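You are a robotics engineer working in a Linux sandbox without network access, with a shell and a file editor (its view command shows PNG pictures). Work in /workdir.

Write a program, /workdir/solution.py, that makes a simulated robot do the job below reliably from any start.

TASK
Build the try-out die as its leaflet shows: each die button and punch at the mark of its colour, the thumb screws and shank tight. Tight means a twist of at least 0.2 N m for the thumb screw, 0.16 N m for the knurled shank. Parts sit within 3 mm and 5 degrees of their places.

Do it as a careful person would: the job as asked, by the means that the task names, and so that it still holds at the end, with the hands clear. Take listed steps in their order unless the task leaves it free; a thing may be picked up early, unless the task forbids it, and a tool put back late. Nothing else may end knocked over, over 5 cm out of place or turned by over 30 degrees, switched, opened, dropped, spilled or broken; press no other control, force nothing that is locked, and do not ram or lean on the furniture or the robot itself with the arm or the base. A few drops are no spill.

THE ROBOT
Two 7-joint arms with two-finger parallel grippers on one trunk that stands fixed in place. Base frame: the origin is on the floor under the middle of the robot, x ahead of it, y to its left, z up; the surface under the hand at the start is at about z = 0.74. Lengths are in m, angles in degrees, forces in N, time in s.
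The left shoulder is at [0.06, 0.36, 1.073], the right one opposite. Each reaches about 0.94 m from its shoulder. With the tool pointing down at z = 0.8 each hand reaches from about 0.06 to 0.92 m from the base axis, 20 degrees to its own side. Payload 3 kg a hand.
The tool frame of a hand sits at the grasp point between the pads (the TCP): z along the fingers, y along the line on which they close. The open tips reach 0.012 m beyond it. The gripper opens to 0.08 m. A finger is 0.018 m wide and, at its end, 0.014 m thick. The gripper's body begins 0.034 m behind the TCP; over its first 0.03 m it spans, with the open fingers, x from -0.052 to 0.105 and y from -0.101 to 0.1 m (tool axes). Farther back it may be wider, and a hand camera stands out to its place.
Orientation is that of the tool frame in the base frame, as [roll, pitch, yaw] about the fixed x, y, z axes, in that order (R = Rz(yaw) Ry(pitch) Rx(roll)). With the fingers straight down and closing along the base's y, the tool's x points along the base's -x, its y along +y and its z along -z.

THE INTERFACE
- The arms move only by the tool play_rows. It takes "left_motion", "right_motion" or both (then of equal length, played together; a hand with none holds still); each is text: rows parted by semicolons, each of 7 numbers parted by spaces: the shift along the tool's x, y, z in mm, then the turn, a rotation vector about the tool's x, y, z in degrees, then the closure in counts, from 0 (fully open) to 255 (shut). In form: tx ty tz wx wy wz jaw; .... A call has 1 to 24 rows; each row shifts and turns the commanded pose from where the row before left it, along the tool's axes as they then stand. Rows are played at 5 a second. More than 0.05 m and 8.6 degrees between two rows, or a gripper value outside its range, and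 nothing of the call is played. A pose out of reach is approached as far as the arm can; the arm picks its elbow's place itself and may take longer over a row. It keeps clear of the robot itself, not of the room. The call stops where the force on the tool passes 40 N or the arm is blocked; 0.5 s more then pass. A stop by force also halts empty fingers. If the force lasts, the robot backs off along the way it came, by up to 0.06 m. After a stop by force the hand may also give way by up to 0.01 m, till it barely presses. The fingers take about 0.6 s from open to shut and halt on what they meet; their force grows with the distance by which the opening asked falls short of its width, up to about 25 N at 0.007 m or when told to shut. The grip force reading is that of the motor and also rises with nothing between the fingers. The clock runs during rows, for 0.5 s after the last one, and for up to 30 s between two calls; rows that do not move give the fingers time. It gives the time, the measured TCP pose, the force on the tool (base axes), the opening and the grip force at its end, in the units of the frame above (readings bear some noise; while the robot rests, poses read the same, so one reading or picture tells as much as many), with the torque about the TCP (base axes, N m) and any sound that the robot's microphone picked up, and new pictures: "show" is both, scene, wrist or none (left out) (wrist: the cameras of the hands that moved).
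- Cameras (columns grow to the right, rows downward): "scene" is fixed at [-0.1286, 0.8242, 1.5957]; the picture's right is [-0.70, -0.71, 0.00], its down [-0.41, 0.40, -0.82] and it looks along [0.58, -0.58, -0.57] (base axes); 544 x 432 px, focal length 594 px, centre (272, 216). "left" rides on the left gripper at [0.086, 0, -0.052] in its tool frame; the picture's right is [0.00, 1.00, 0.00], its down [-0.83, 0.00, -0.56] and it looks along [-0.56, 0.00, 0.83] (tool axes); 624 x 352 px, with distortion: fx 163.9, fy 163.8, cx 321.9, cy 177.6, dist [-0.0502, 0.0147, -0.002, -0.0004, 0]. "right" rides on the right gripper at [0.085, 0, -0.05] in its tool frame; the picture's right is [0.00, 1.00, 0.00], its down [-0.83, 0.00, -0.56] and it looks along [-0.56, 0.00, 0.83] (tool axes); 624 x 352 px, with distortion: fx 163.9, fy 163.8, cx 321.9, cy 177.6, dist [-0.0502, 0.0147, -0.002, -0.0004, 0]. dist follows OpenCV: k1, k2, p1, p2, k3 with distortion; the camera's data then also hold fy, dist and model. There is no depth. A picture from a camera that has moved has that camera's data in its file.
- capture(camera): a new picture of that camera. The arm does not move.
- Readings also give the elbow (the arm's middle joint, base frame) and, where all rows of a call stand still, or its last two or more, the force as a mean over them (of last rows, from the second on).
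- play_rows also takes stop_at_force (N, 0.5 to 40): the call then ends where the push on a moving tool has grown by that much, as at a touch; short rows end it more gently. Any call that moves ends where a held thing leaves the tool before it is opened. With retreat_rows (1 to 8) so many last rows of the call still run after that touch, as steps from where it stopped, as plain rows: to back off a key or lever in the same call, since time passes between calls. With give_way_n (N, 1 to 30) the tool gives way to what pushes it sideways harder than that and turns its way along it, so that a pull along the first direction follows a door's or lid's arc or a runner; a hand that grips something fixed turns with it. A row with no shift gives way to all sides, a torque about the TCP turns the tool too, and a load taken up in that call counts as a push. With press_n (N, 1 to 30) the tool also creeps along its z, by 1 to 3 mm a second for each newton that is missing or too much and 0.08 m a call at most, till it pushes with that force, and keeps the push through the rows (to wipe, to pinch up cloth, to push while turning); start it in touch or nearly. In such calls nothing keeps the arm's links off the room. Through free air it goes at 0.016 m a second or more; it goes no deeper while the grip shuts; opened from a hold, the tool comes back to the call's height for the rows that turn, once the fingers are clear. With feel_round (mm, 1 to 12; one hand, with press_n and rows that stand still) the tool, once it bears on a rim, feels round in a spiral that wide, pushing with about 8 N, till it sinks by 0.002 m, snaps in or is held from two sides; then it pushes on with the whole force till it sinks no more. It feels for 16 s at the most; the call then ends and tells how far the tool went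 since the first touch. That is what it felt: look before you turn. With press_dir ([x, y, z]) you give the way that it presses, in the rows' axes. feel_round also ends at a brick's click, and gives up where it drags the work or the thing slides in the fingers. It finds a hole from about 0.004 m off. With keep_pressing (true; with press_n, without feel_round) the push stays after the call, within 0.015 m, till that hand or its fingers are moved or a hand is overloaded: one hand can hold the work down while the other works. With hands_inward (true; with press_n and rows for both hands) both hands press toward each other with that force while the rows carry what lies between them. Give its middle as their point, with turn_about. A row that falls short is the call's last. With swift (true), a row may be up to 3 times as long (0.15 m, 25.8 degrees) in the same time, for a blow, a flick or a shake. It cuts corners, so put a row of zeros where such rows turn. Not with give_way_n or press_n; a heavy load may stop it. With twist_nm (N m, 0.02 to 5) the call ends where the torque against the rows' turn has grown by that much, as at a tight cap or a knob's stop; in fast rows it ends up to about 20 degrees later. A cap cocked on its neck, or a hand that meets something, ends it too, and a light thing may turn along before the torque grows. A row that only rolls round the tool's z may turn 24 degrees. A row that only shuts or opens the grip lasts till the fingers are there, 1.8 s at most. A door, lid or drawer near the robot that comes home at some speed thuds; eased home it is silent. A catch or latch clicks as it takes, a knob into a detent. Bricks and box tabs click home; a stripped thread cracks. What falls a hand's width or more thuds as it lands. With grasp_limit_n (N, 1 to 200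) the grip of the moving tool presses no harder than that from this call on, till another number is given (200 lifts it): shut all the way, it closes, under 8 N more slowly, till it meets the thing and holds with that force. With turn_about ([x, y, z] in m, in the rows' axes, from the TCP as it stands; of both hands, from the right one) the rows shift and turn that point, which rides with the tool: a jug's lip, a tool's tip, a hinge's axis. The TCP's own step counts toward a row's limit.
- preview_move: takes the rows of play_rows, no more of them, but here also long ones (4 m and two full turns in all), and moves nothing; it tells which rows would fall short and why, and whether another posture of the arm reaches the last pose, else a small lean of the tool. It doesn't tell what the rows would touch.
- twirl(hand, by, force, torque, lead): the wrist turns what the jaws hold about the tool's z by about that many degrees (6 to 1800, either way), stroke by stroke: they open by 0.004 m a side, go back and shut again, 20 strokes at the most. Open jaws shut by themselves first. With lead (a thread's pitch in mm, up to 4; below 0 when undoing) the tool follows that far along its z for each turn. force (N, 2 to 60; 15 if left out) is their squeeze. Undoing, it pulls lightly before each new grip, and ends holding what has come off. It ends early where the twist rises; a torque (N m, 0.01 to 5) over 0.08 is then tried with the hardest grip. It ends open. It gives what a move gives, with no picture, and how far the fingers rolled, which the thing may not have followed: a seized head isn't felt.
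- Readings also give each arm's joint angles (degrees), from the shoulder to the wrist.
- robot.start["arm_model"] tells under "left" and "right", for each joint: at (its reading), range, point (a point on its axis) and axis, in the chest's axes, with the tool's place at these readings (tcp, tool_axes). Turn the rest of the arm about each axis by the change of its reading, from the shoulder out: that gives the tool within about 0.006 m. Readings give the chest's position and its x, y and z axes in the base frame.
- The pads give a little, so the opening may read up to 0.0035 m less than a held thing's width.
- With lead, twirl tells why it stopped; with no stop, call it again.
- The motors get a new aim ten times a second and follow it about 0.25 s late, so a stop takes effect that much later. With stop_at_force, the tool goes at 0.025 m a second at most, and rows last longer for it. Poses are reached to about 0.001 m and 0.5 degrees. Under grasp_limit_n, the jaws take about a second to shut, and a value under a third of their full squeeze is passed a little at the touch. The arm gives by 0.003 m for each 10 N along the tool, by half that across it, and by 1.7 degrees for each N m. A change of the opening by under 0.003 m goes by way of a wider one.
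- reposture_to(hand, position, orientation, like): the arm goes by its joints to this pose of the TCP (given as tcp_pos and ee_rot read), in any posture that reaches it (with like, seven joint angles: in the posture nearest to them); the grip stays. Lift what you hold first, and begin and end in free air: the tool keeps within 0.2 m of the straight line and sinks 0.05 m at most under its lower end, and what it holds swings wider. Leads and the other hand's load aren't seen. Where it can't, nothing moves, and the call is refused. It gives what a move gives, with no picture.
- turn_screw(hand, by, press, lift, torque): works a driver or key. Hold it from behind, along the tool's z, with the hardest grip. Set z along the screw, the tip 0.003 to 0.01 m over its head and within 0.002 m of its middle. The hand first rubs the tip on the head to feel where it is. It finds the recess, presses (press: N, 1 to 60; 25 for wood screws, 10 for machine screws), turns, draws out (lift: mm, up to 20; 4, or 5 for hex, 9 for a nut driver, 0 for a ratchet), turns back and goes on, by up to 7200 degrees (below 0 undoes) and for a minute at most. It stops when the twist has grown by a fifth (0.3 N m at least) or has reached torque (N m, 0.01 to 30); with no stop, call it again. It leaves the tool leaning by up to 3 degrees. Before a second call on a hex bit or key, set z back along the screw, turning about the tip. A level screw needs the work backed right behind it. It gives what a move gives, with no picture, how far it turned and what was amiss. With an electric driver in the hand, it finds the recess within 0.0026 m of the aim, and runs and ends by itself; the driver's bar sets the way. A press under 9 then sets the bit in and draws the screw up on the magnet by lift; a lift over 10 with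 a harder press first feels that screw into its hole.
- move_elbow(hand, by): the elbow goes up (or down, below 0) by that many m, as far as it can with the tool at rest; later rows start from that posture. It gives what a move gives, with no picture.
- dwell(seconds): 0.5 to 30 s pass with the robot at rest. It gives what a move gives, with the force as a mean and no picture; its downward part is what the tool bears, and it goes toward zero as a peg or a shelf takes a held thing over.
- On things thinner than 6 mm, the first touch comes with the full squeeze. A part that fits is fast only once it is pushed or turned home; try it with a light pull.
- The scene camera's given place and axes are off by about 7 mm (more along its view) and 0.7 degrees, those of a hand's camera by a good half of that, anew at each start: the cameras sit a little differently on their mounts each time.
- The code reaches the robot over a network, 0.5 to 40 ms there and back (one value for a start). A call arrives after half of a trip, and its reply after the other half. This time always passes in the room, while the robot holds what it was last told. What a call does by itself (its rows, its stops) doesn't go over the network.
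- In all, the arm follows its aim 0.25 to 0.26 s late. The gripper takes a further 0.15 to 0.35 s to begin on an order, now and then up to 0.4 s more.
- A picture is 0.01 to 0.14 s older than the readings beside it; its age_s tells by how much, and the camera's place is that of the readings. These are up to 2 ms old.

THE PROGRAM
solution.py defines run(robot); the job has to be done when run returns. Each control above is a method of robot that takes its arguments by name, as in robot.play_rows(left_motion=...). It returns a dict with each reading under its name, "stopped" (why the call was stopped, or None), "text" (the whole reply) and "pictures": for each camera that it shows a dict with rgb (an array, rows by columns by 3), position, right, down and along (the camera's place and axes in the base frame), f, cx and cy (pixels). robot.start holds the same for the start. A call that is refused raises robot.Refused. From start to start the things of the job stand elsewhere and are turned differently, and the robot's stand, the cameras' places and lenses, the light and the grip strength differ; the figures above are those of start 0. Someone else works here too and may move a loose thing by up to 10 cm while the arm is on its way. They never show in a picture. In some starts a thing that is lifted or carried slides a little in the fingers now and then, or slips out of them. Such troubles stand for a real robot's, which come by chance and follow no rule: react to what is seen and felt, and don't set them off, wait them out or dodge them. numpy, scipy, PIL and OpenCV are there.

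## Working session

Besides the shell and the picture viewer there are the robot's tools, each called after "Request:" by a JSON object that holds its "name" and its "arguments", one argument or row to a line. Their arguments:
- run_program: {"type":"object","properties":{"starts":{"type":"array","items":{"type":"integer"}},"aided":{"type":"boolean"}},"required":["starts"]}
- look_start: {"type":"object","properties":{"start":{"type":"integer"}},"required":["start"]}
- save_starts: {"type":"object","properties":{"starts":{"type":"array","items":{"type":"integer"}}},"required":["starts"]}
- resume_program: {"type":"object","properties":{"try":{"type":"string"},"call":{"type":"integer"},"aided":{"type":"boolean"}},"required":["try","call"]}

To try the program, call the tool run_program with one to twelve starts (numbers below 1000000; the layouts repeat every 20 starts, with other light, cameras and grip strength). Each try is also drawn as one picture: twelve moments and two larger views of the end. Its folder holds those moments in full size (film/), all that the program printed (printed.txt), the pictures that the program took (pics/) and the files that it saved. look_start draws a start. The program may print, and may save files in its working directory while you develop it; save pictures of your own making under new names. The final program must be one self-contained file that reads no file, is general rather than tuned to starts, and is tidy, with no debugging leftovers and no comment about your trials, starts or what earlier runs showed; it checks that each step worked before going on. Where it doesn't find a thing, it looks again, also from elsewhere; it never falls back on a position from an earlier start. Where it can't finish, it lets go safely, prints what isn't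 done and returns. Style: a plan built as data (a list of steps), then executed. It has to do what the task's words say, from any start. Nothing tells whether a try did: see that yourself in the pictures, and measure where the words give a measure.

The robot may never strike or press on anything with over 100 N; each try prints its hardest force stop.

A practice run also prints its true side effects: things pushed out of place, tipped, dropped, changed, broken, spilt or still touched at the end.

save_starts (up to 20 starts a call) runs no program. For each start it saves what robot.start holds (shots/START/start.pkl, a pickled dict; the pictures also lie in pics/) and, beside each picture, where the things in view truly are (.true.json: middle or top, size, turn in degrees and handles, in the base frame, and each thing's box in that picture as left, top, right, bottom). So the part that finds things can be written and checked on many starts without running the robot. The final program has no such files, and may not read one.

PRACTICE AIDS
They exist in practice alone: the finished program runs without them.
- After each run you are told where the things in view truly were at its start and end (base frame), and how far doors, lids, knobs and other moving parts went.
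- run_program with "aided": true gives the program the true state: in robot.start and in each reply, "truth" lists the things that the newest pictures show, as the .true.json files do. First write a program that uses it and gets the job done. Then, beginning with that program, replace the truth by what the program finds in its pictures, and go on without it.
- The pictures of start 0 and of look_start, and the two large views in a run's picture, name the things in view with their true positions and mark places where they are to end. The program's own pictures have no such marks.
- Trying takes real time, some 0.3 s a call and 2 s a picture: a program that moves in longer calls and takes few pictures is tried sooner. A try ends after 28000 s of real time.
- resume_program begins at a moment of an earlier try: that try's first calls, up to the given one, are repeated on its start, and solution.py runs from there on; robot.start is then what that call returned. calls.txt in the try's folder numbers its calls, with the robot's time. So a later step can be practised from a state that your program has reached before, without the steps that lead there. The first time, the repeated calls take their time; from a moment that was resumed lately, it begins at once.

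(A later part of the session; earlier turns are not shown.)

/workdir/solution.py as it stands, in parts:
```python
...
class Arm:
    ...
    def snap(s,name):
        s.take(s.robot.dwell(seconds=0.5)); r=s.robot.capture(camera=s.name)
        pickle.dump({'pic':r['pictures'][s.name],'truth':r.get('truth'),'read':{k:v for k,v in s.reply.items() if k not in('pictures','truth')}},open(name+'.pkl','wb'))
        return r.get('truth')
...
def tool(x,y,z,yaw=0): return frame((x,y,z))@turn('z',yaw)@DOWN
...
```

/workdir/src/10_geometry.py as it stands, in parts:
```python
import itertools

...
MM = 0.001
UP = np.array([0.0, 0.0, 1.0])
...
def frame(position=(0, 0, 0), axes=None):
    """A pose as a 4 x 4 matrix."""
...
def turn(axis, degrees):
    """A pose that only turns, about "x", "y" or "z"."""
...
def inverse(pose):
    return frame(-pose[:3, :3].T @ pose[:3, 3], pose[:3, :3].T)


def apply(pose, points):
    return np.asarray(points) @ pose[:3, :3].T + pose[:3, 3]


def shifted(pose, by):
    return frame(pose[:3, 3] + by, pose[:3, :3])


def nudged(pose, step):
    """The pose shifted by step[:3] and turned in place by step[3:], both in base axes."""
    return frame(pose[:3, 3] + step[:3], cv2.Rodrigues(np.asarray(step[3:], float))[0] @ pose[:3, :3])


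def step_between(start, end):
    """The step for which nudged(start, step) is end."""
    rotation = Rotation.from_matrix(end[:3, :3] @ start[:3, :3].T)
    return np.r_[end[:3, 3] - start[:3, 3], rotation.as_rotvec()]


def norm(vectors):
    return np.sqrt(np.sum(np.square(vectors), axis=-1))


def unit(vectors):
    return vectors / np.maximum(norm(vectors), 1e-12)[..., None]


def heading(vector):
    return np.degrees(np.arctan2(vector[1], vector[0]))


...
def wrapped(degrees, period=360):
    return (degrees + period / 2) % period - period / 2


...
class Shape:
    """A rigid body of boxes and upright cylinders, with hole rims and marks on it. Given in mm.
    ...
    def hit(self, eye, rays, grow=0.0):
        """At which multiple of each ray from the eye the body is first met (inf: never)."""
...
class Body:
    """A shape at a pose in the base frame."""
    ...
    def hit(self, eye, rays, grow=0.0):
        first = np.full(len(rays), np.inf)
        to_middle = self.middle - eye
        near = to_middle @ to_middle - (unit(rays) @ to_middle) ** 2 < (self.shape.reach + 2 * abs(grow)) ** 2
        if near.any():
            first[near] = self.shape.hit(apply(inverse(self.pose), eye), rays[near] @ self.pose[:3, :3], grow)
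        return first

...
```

View /workdir/view/a.png

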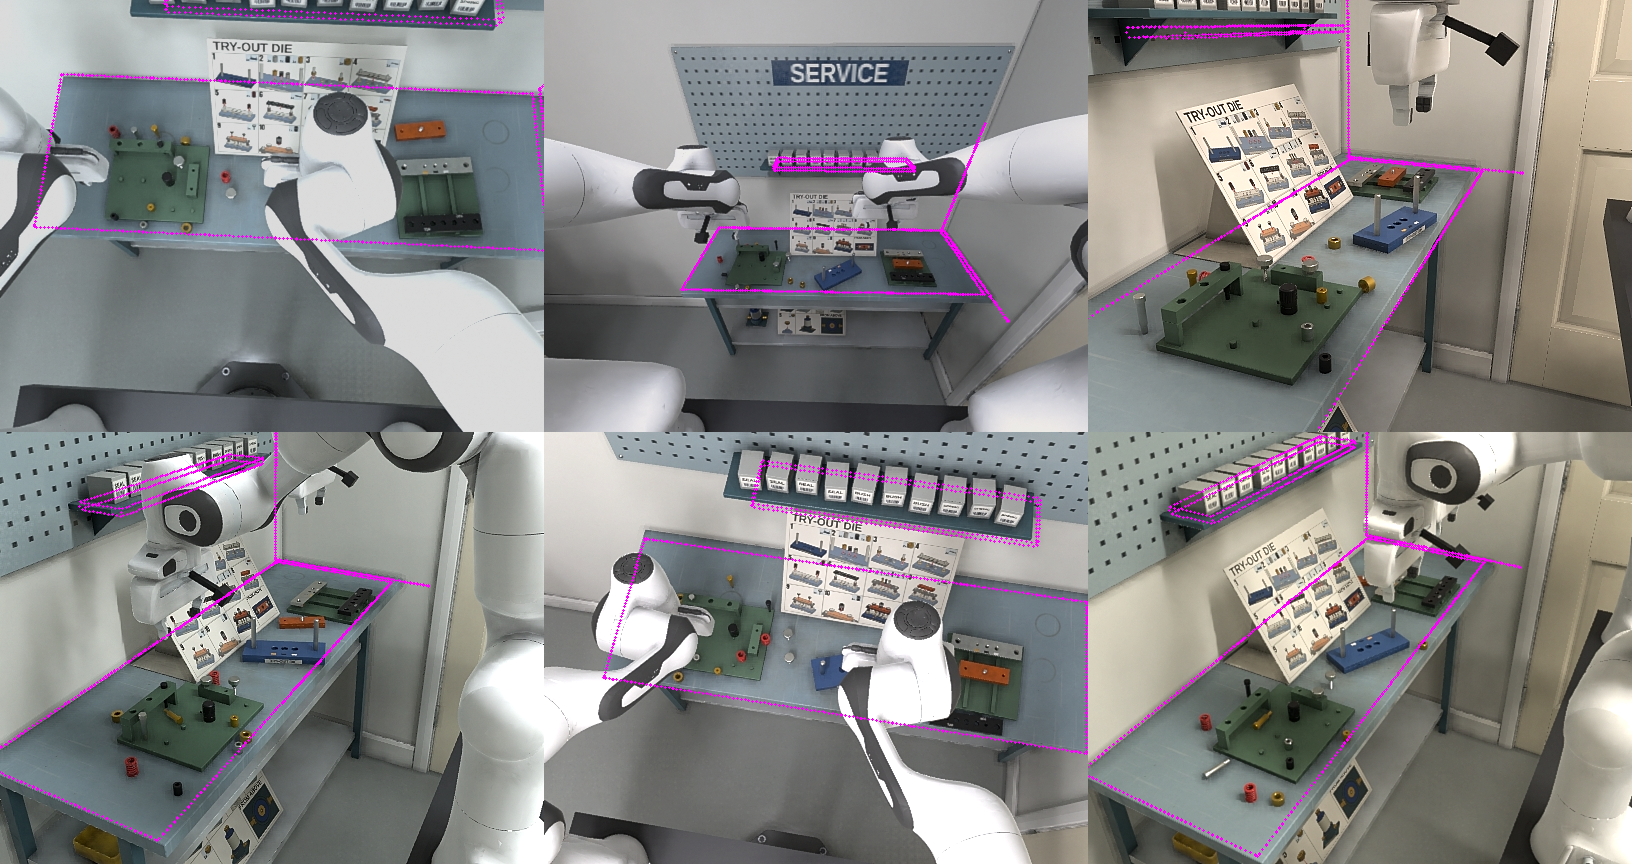

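```bash
cd /workdir; cat > src/40_arm.py <<'E'


# ------------------------------------------------------------------ the arms

class Trouble(Exception):
    """Something did not go as it should; the step may be tried again."""


DOWN = turn("y", 180)
OPEN = 80 * MM
PALM = Shape(boxes=[(-23, 23, -103, 103, -60, -34), (-32, 32, -103, 103, -100, -60), (-52, -23, -17, 17, -83, -46),
                    (72, 110, -14, 14, -84, -49), (30, 80, -8, 8, -100, -66)],
             rounds=[(0, 0, -270, -100, 48)], spacing=8)


@functools.lru_cache(maxsize=None)
def fingers(opening_mm):
    half = opening_mm / 2
    return Shape(boxes=[(-9, 9, half, half + 14, -7, 12), (-11, 11, half + 6, half + 25, -34, -7),
                        (-9, 9, -half - 14, -half, -7, 12), (-11, 11, -half - 25, -half - 6, -34, -7)], spacing=3)


def hand_at(tool, opening):
    return [Body(fingers(round(opening / MM)), tool), Body(PALM, tool)]


class Linkage:
    """The joints of one arm."""

    def __init__(self, model, chest):
        self.zero = np.array(model["at"])
        self.low, self.high = np.transpose(model["range"])
        self.pivots = apply(chest, model["point"])
        self.axes = unit(np.array(model["axis"])) @ chest[:3, :3].T
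        self.tool = chest @ frame(model["tcp"], Rotation.from_matrix(np.transpose(model["tool_axes"])).as_matrix())
        self.shoulder = self.pivots[0]

    def forward(self, joints):
        """For each row of joint angles: the tool's pose, and the pivots and axes of the joints."""
        motion, pivots, axes = np.tile(np.eye(4), (len(joints), 1, 1)), [], []
        for pivot, axis, angles in zip(self.pivots, self.axes, np.radians(joints - self.zero).T):
            pivots.append(motion[:, :3, :3] @ pivot + motion[:, :3, 3])
            axes.append(motion[:, :3, :3] @ axis)
            motion[:, :3, :3] = motion[:, :3, :3] @ Rotation.from_rotvec(np.outer(angles, axis)).as_matrix()
            motion[:, :3, 3] = pivots[-1] - motion[:, :3, :3] @ pivot
        return motion @ self.tool, np.stack(pivots, 1), np.stack(axes, 1)

    def solve(self, poses):
        """For each tool pose: joint angles with the elbow up, and by how many degrees they are within limits."""
        poses = np.array(poses)
        joints = np.tile(self.zero, (len(poses), 1))
        for round_ in range(28):
            now, pivots, axes = self.forward(joints)
            along = now[:, :3, 2]
            twist = np.arctan2(np.sum(now[:, :3, 1] * poses[:, :3, 0] - now[:, :3, 0] * poses[:, :3, 1], 1),
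                               np.sum(now[:, :3, :2] * poses[:, :3, :2], (1, 2)))
            error = np.c_[4 * (poses - now)[:, :3, 3], np.cross(along, poses[:, :3, 2]) + along * twist[:, None]]
            effect = np.concatenate([4 * np.cross(axes, now[:, None, :3, 3] - pivots), axes], 2)
            ease = np.radians(-joints) * [0, 0, 0.5, 0, 0.1, 0, 0] * (round_ < 20)
            ease[:, 6] = twist * np.sum(along * axes[:, 6], 1)
            error -= np.einsum("njk,nj->nk", effect, ease)
            push = np.linalg.solve(effect.transpose(0, 2, 1) @ effect + 0.004 * np.eye(6), error[..., None])
            step = (effect @ push)[..., 0]
            joints = joints + np.degrees(ease + step / np.maximum(1, norm(step) / 0.35)[:, None])
        middle = (self.low + self.high) / 2
        joints = middle + wrapped(joints - middle)
        slack = np.minimum(np.minimum(joints - self.low, self.high - joints).min(1), np.abs(joints[:, 3]) - 38)
        return joints, np.where(norm(error) < 0.01, slack, -90)


class Arm:
    """One arm: what it last read, where it is told to be, and its moves."""

    def __init__(self, robot, name):
        start = robot.start
        self.robot, self.name = robot, name
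        self.linkage = Linkage(start["arm_model"][name], frame(start["chest position"], np.transpose(start["chest axes"])))
        self.read(start)
        self.aim, self.opening = self.pose, OPEN
        self.camera = Camera(start["pictures"][name], self.pose)
        self.first_view = View(start["pictures"][name], self.camera, self.pose, self.width)

    def read(self, reply):
        def reading(key):
            return np.array(reply[f"{self.name}_{key}"])

        self.pose = frame(reading("tcp_pos"), Rotation.from_euler("xyz", reading("ee_rot"), degrees=True).as_matrix())
        self.force, self.torque = reading("wrist_force"), reading("wrist_torque")
        self.width, self.joints = float(reading("grip_width")), reading("joint angles")
        self.stopped = reply["stopped"]
        return reply

    def play(self, poses, **options):
        """Goes through these poses, one to a row, till a call is stopped."""
        jaw = round(255 * (1 - self.opening / OPEN))
        for first in range(0, len(poses), 24):
            rows = []
            for pose in poses[first:first + 24]:
                step, self.aim = step_between(np.eye(4), inverse(self.aim) @ pose), pose
                rows.append(" ".join(f"{value:.3f}" for value in (*step[:3] / MM, *np.degrees(step[3:]))) + f" {jaw}")
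            self.read(self.robot.play_rows(**{f"{self.name}_motion": ";".join(rows)}, **options))
            if self.stopped or "press_n" in options or "give_way_n" in options:
                self.aim = self.pose
                return

    def move(self, *targets, pace=0.04, **options):
        """Goes along straight lines through these poses, by at most `pace` metres in a row."""
        knots = [self.aim, *targets]
        steps = [step_between(a, b) for a, b in zip(knots, targets)]
        marks = np.cumsum([0] + [max(norm(step[:3]) / pace, np.degrees(norm(step[3:])) / 8, 1e-6) for step in steps])
        speeds = np.ones(int(np.ceil(marks[-1])))
        if len(speeds) > 1:
            speeds = np.r_[0.4, speeds[1:], 0.6, 0.2]
        stops = np.interp(np.cumsum(speeds) / speeds.sum() * marks[-1], marks, range(len(knots)))[:-1]
        self.play([nudged(knots[int(at)], steps[int(at)] * (at % 1)) for at in stops] + [targets[-1]], **options)

    def swing(self, start, end):
        """Poses on the straight line between two poses, turned the way round that the wrist can go."""
        ends = self.linkage.solve([start, end])[0]
        if start is self.aim:
            ends[0] = self.joints
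        shares = np.linspace(0, 1, 8)[1:-1, None]
        tools = self.linkage.forward(ends[0] + shares * (ends[1] - ends[0]))[0]
        places = start[:3, 3] + shares * (end - start)[:3, 3]
        return [frame(place, tool[:3, :3]) for place, tool in zip(places, tools)] + [end]

    def grip(self, opening):
        self.opening = opening
        self.play([self.aim])

    def look(self):
        self.read(self.robot.dwell(seconds=0.5))
        return View(self.robot.capture(camera=self.name)["pictures"][self.name], self.camera, self.pose, self.width)
E
sed -i 's/^import itertools/import functools\nimport itertools/' src/10_geometry.py
cat > dev/v0.py <<'E'
BENCH_Z=0.74
class Camera:
    def __init__(self, picture, tool):
        self.focal, self.centre = np.array([picture["f"], picture["fy"]]), np.array([picture["cx"], picture["cy"]])
        self.dist = np.array(picture["dist"])
        axes = Rotation.from_matrix(np.transpose([picture[key] for key in ("right", "down", "along")])).as_matrix()
        self.mount = self.given = inverse(tool) @ frame(picture["position"], axes)
    def project(self, points):
        x, y = np.clip(np.moveaxis(points[..., :2], -1, 0) / np.maximum(points[..., 2], 1e-3), -2.5, 2.5)
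        k1, k2, p1, p2, k3 = self.dist
        r2 = x * x + y * y
        radial = 1 + r2 * (k1 + r2 * (k2 + r2 * k3)) + 2 * p1 * y + 2 * p2 * x
        return np.stack([x * radial + p2 * r2, y * radial + p1 * r2], -1) * self.focal + self.centre
class View:
    def __init__(self, picture, camera, tool, opening):
        self.camera, self.tool, self.picture, self.opening = camera, tool, picture, opening
        rgb = picture["rgb"].astype(np.float32)
        white = np.median(rgb[-14:, 200:420] + 1, axis=(0, 1))
        rgb *= 120 / np.median(rgb) * white.mean() / white
        self.log = np.log(cv2.GaussianBlur(rgb, (0, 0), 0.7) + 6)
    @property
    def pose(self): return self.tool @ self.camera.mount
    def project(self, X): return self.camera.project(apply(inverse(self.pose), X))
def find_bench(views):
    cell=0.01
    X=np.stack(np.meshgrid(np.arange(-.4,1.3,cell),np.arange(-1.3,1.3,cell),[BENCH_Z],indexing='ij'),-1)[:,:,0]
    S=0
    for v in views:
        m=np.where(v.log[...,0]-v.log[...,1]<-0.07,1,-1).astype('f');uv=v.project(X).astype('f');eye=v.pose[:3,3]
        free=np.min([b.hit(eye,X.reshape(-1,3)-eye,0.004) for b in hand_at(v.tool,v.opening)[:1]],0).reshape(X.shape[:2])>1
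        m[290:]=0
        S=S+cv2.remap(m,uv,None,cv2.INTER_LINEAR)*free
    S=np.clip(S,-1,1).astype('f');best=(-1e9,)
    K=np.stack(np.meshgrid(*[np.arange(-70,71)*cell]*2,[0],indexing='ij'),-1)[:,:,0]
    for yaw in np.arange(-90,90,1.):
        k=np.clip(0.5-(np.abs(apply(turn('z',-yaw),K)[...,:2])-(.21,.62)).max(-1)/cell,0,1).astype('f')
        r=cv2.filter2D(S,-1,k,borderType=cv2.BORDER_CONSTANT);i=np.unravel_index(r.argmax(),r.shape)
        if r[i]>best[0]: best=(r[i],frame(X[i])@turn('z',yaw))
    return best[1]
E
cat > dev/d1.py <<'E'
import pickle,time
def run(robot):
    arms=[Arm(robot,'left'),Arm(robot,'right')]
    bench=find_bench([a.first_view for a in arms]);print('bench',bench[:2,3],heading(bench[:,0]))
    D={'start':{k:v for k,v in robot.start.items()},'views':[]};T={}
    def snap(a,tag):
        a.read(robot.dwell(seconds=0.5));r=robot.capture(camera=a.name);p=dict(r['pictures'][a.name]);p['rgb']=cv2.imencode('.png',p['rgb'])[1]
        D['views'].append(dict(tag=tag,arm=a.name,pic=p,tool=a.pose,aim=a.aim,width=a.width,truth=r.get('truth'),joints=a.joints,ik=a.linkage.solve([a.aim])[0][0]))
    def park(a):
        go(a,frame(a.linkage.shoulder*(1,1.1,0)+(.32,0,1.08))@DOWN)
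    def go(a,t):
        a.move(*a.swing(a.aim,t))
        if a.stopped: print('stopped',a.stopped)
    def cam_at(a,p,yaw):
        R=bench[:3,:3]@(turn('z',yaw)@DOWN)[:3,:3];return frame(p-R@a.camera.mount[:3,3],R)
    st=[(apply(bench,(-.21,y,.21)),yaw) for y,yaw in zip(np.arange(-.5,.51,.2),(-25,25)*3)]+[(apply(bench,(0.01,y,.23)),None) for y in np.arange(.58,-.6,-.145)]
    def nearest(p): return min(arms,key=lambda a:norm(a.linkage.shoulder-p))
    for a in arms: park(a)
    for a in arms:
        for p,yaw in st:
            if nearest(p) is not a: continue
            if yaw is None: yaw=-90 if apply(inverse(bench),p)[1]>0.05 else 90
            if apply(inverse(bench),p)[1]<-.55: continue
            t=cam_at(a,p,yaw)
            if a.linkage.solve([t])[1][0]<5: print('skip',p,yaw); continue
            go(a,t);snap(a,'survey')
        seen=[]
        for v in D['views']:
            for t in v['truth']:
                if not any(norm(np.subtract(t['centre'],s['centre']))<.005 for s in seen): seen.append(t)
        for t in sorted(seen,key=lambda t:t['centre'][1]):
            c=np.array(t['centre']);l=apply(inverse(bench),c)
            if nearest(c) is not a or 'leaflet' in t['name'] or 'board' in t['name'] or 'tray' in t['name']: continue
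            for dx,dy in ((-.03,.03),(-.086,0)):
                x=l[0]+dx;y=l[1]+dy
                if -.38<y<.36: x=min(x,-.045)
                for k in range(8):
                    pose=cam_at(a,apply(bench,(x-k*.015,y,.052+(.13 if -.3<y<.25 else .105))),0)
                    if a.linkage.solve([pose])[1][0]>8: go(a,pose);snap(a,t['name']);break
        a.move(shifted(a.aim,UP*.04));park(a)
    pickle.dump(D,open('data.pkl','wb'))
E
(cat src/10_geometry.py dev/v0.py src/40_arm.py dev/d1.py) > solution.py
cat > dev/t1.py <<'E'
exec(open('solution.py').read())
np.set_printoptions(precision=3,suppress=True)
class R: pass
for n in range(20):
    r=R();r.start=pickle.load(open(f'shots/{n}/start.pkl','rb'));arms=[Arm(r,'left'),Arm(r,'right')]
    t=time.time();b=find_bench([a.first_view for a in arms]);print(n,b[:2,3],heading(b[:,0]).round(1),round(time.time()-t,2))
a=arms[0]
P=[frame((.6,y,.8))@turn('z',yaw)@turn('y',p)@DOWN for y in(.36,-.1) for yaw in(0,90,-90,170) for p in (0,45,-45)]
t=time.time();q,s=a.linkage.solve(P);print(time.time()-t);print(np.c_[q,s].round(0))
t=time.time();q,s=a.linkage.solve(P*40);print(time.time()-t)
E
python dev/t1.py
```

```text
0 [ 0.71 -0.1 ] 0.0 0.68
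1 [ 0.71 -0.11] 0.0 0.67
2 [ 0.71 -0.21] -1.0 0.67
3 [ 0.39 -0.6 ] -48.0 0.79
4 [ 0.72 -0.11] 1.0 0.7
5 [ 0.71 -0.12] 0.0 0.74
6 [ 0.72 -0.11] 0.0 0.66
7 [ 0.71 -0.11] 1.0 0.68
8 [ 0.72 -0.16] 0.0 0.66
9 [ 0.71 -0.06] 0.0 0.69
10 [ 0.71 -0.21] -1.0 0.67
11 [ 0.71 -0.21] 0.0 0.64
12 [ 0.72 -0.1 ] 0.0 0.64
13 [ 0.72 -0.06] 0.0 0.62
14 [ 0.72 -0.12] 0.0 0.63
15 [ 0.72 -0.07] 0.0 0.66
16 [ 0.72 -0.1 ] -1.0 0.63
17 [ 0.71 -0.1 ] -1.0 0.64
18 [ 0.71 -0.01] 0.0 0.63
19 [ 0.71 -0.23] 0.0 0.64
0.012643098831176758
[[   0.   26.   -0.  129.    0.   25.   -0.   45.]
 [   0.   49.   -0.   86.    0.   91.   -0.   48.]
 [   1.   38.   -1.  143.   -1.  -47.    1.  -14.]
 [   0.   26.   -0.  129.    0.   25.   90.   29.]
 [ -16.   33.    5.  118.   54.   54.   36.   56.]
 [  16.   33.   -6.  118.  -54.   54. -216.   -7.]
 [   0.   26.   -0.  129.    0.   25.  -90.   45.]
 [  16.   33.   -6.  118.  -54.   54.  -36.   56.]
 [ -16.   33.    5.  118.   54.   54. -144.   56.]
 [   0.   26.   -0.  129.    0.   25. -190.   19.]
 [  -8.   38.    2.  143.  -15.  -46. -182.  -13.]
 [   3.   49.   -1.   86.   -5.   90. -186.   23.]
 [  40.   49.    0.   86.   -0.   45.   41.   48.]
 [  31.   86.   10.   18.   14.  111.   36.  -90.]
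 [  65.   49.  -28.  100.  -71.   14.  119.    0.]
 [  40.   49.    0.   86.   -0.   45.  131.  -12.]
 [  27.   46.   12.   98.   73.   29.   59.   53.]
 [  54.   76.  -13.   38.  -17.   99. -221.  -90.]
 [  40.   49.    0.   86.   -0.   45.  -49.   48.]
 [  54.   76.  -13.   38.  -17.   99.  -41.  -90.]
 [  27.   46.   12.   98.   73.   29. -121.   53.]
 [  40.   49.    0.   86.   -0.   45. -149.   48.]
 [  82.   59.  -43.  110.    0.   -9. -124.   24.]
 [  33.   86.    8.   17.   11.  114. -152.  -90.]]
0.0670619010925293
```

```bash
cd /workdir; python - <<'E'
s=open('dev/d1.py').read()
s=s.replace("""            t=cam_at(a,p,yaw)
            if a.linkage.solve([t])[1][0]<5: print('skip',p,yaw); continue
            go(a,t);snap(a,'survey')
""","""            for y in (yaw,-yaw,0):
                t=cam_at(a,p,y)
                if a.linkage.solve([t])[1][0]>8: go(a,t);snap(a,'survey');break
""")
open('dev/d1.py','w').write(s)
E
(cat src/10_geometry.py dev/v0.py src/40_arm.py dev/d1.py) > solution.py
cat > dev/t1.py <<'E'
exec(open('solution.py').read())
class R: pass
r=R();r.start=pickle.load(open(f'shots/3/start.pkl','rb'));arms=[Arm(r,'left'),Arm(r,'right')]
b=find_bench([a.first_view for a in arms]);B=Shape(boxes=[(-210,210,-620,620,-1,0)],spacing=10);ims=[]
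for a in arms:
    v=a.first_view;im=v.picture['rgb'][...,::-1].copy()
    for u in v.project(apply(b,B.edges[:,:3])): cv2.circle(im,(int(u[0]),int(u[1])),1,(255,0,255),-1)
    ims.append(im[::-1,::-1])
cv2.imwrite('view/a.png',np.hstack(ims))
E
python dev/t1.py
```

```text
(no output)
```

View /workdir/view/a.png

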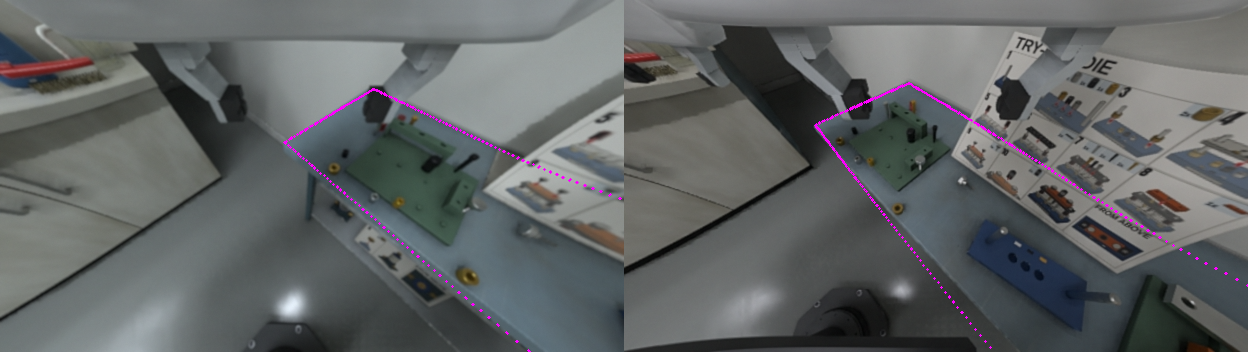

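```bash
cd /workdir; python - <<'E'
s=open('dev/v0.py').read()
s=s.replace("        r=cv2.filter2D","        l=apply(turn('z',-yaw),K);k=((2*k-1)*((np.abs(l[...,:2])-(.21,.62)).max(-1)<.04)*~((l[...,0]>0)&(abs(l[...,1])<.4))).astype('f')\n        r=cv2.filter2D").replace("-70,71","-72,73")
open('dev/v0.py','w').write(s)
E
(cat src/10_geometry.py dev/v0.py src/40_arm.py dev/d1.py) > solution.py
cat > dev/t1.py <<'E'
exec(open('solution.py').read())
np.set_printoptions(precision=3,suppress=True)
class R: pass
for n in range(20):
    r=R();r.start=pickle.load(open(f'shots/{n}/start.pkl','rb'));arms=[Arm(r,'left'),Arm(r,'right')]
    b=find_bench([a.first_view for a in arms]);print(n,b[:2,3],heading(b[:,0]).round(1),end='; ')
E
python dev/t1.py
```

```text
0 [ 0.72 -0.1 ] -1.0; 1 [ 0.71 -0.11] 1.0; 2 [ 0.72 -0.21] -1.0; 3 [ 0.41 -0.62] -45.0; 4 [ 0.72 -0.11] 1.0; 5 [ 0.72 -0.13] -1.0; 6 [ 0.72 -0.11] -1.0; 7 [ 0.71 -0.11] 1.0; 8 [ 0.72 -0.16] -1.0; 9 [ 0.71 -0.06] 1.0; 10 [ 0.71 -0.22] -1.0; 11 [ 0.71 -0.21] -1.0; 12 [ 0.72 -0.1 ] 1.0; 13 [ 0.72 -0.06] -1.0; 14 [ 0.72 -0.12] -1.0; 15 [ 0.72 -0.07] 1.0; 16 [ 0.72 -0.12] -1.0; 17 [ 0.72 -0.11] -1.0; 18 [ 0.71 -0.01] -1.0; 19 [ 0.72 -0.24] 0.0; 
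```

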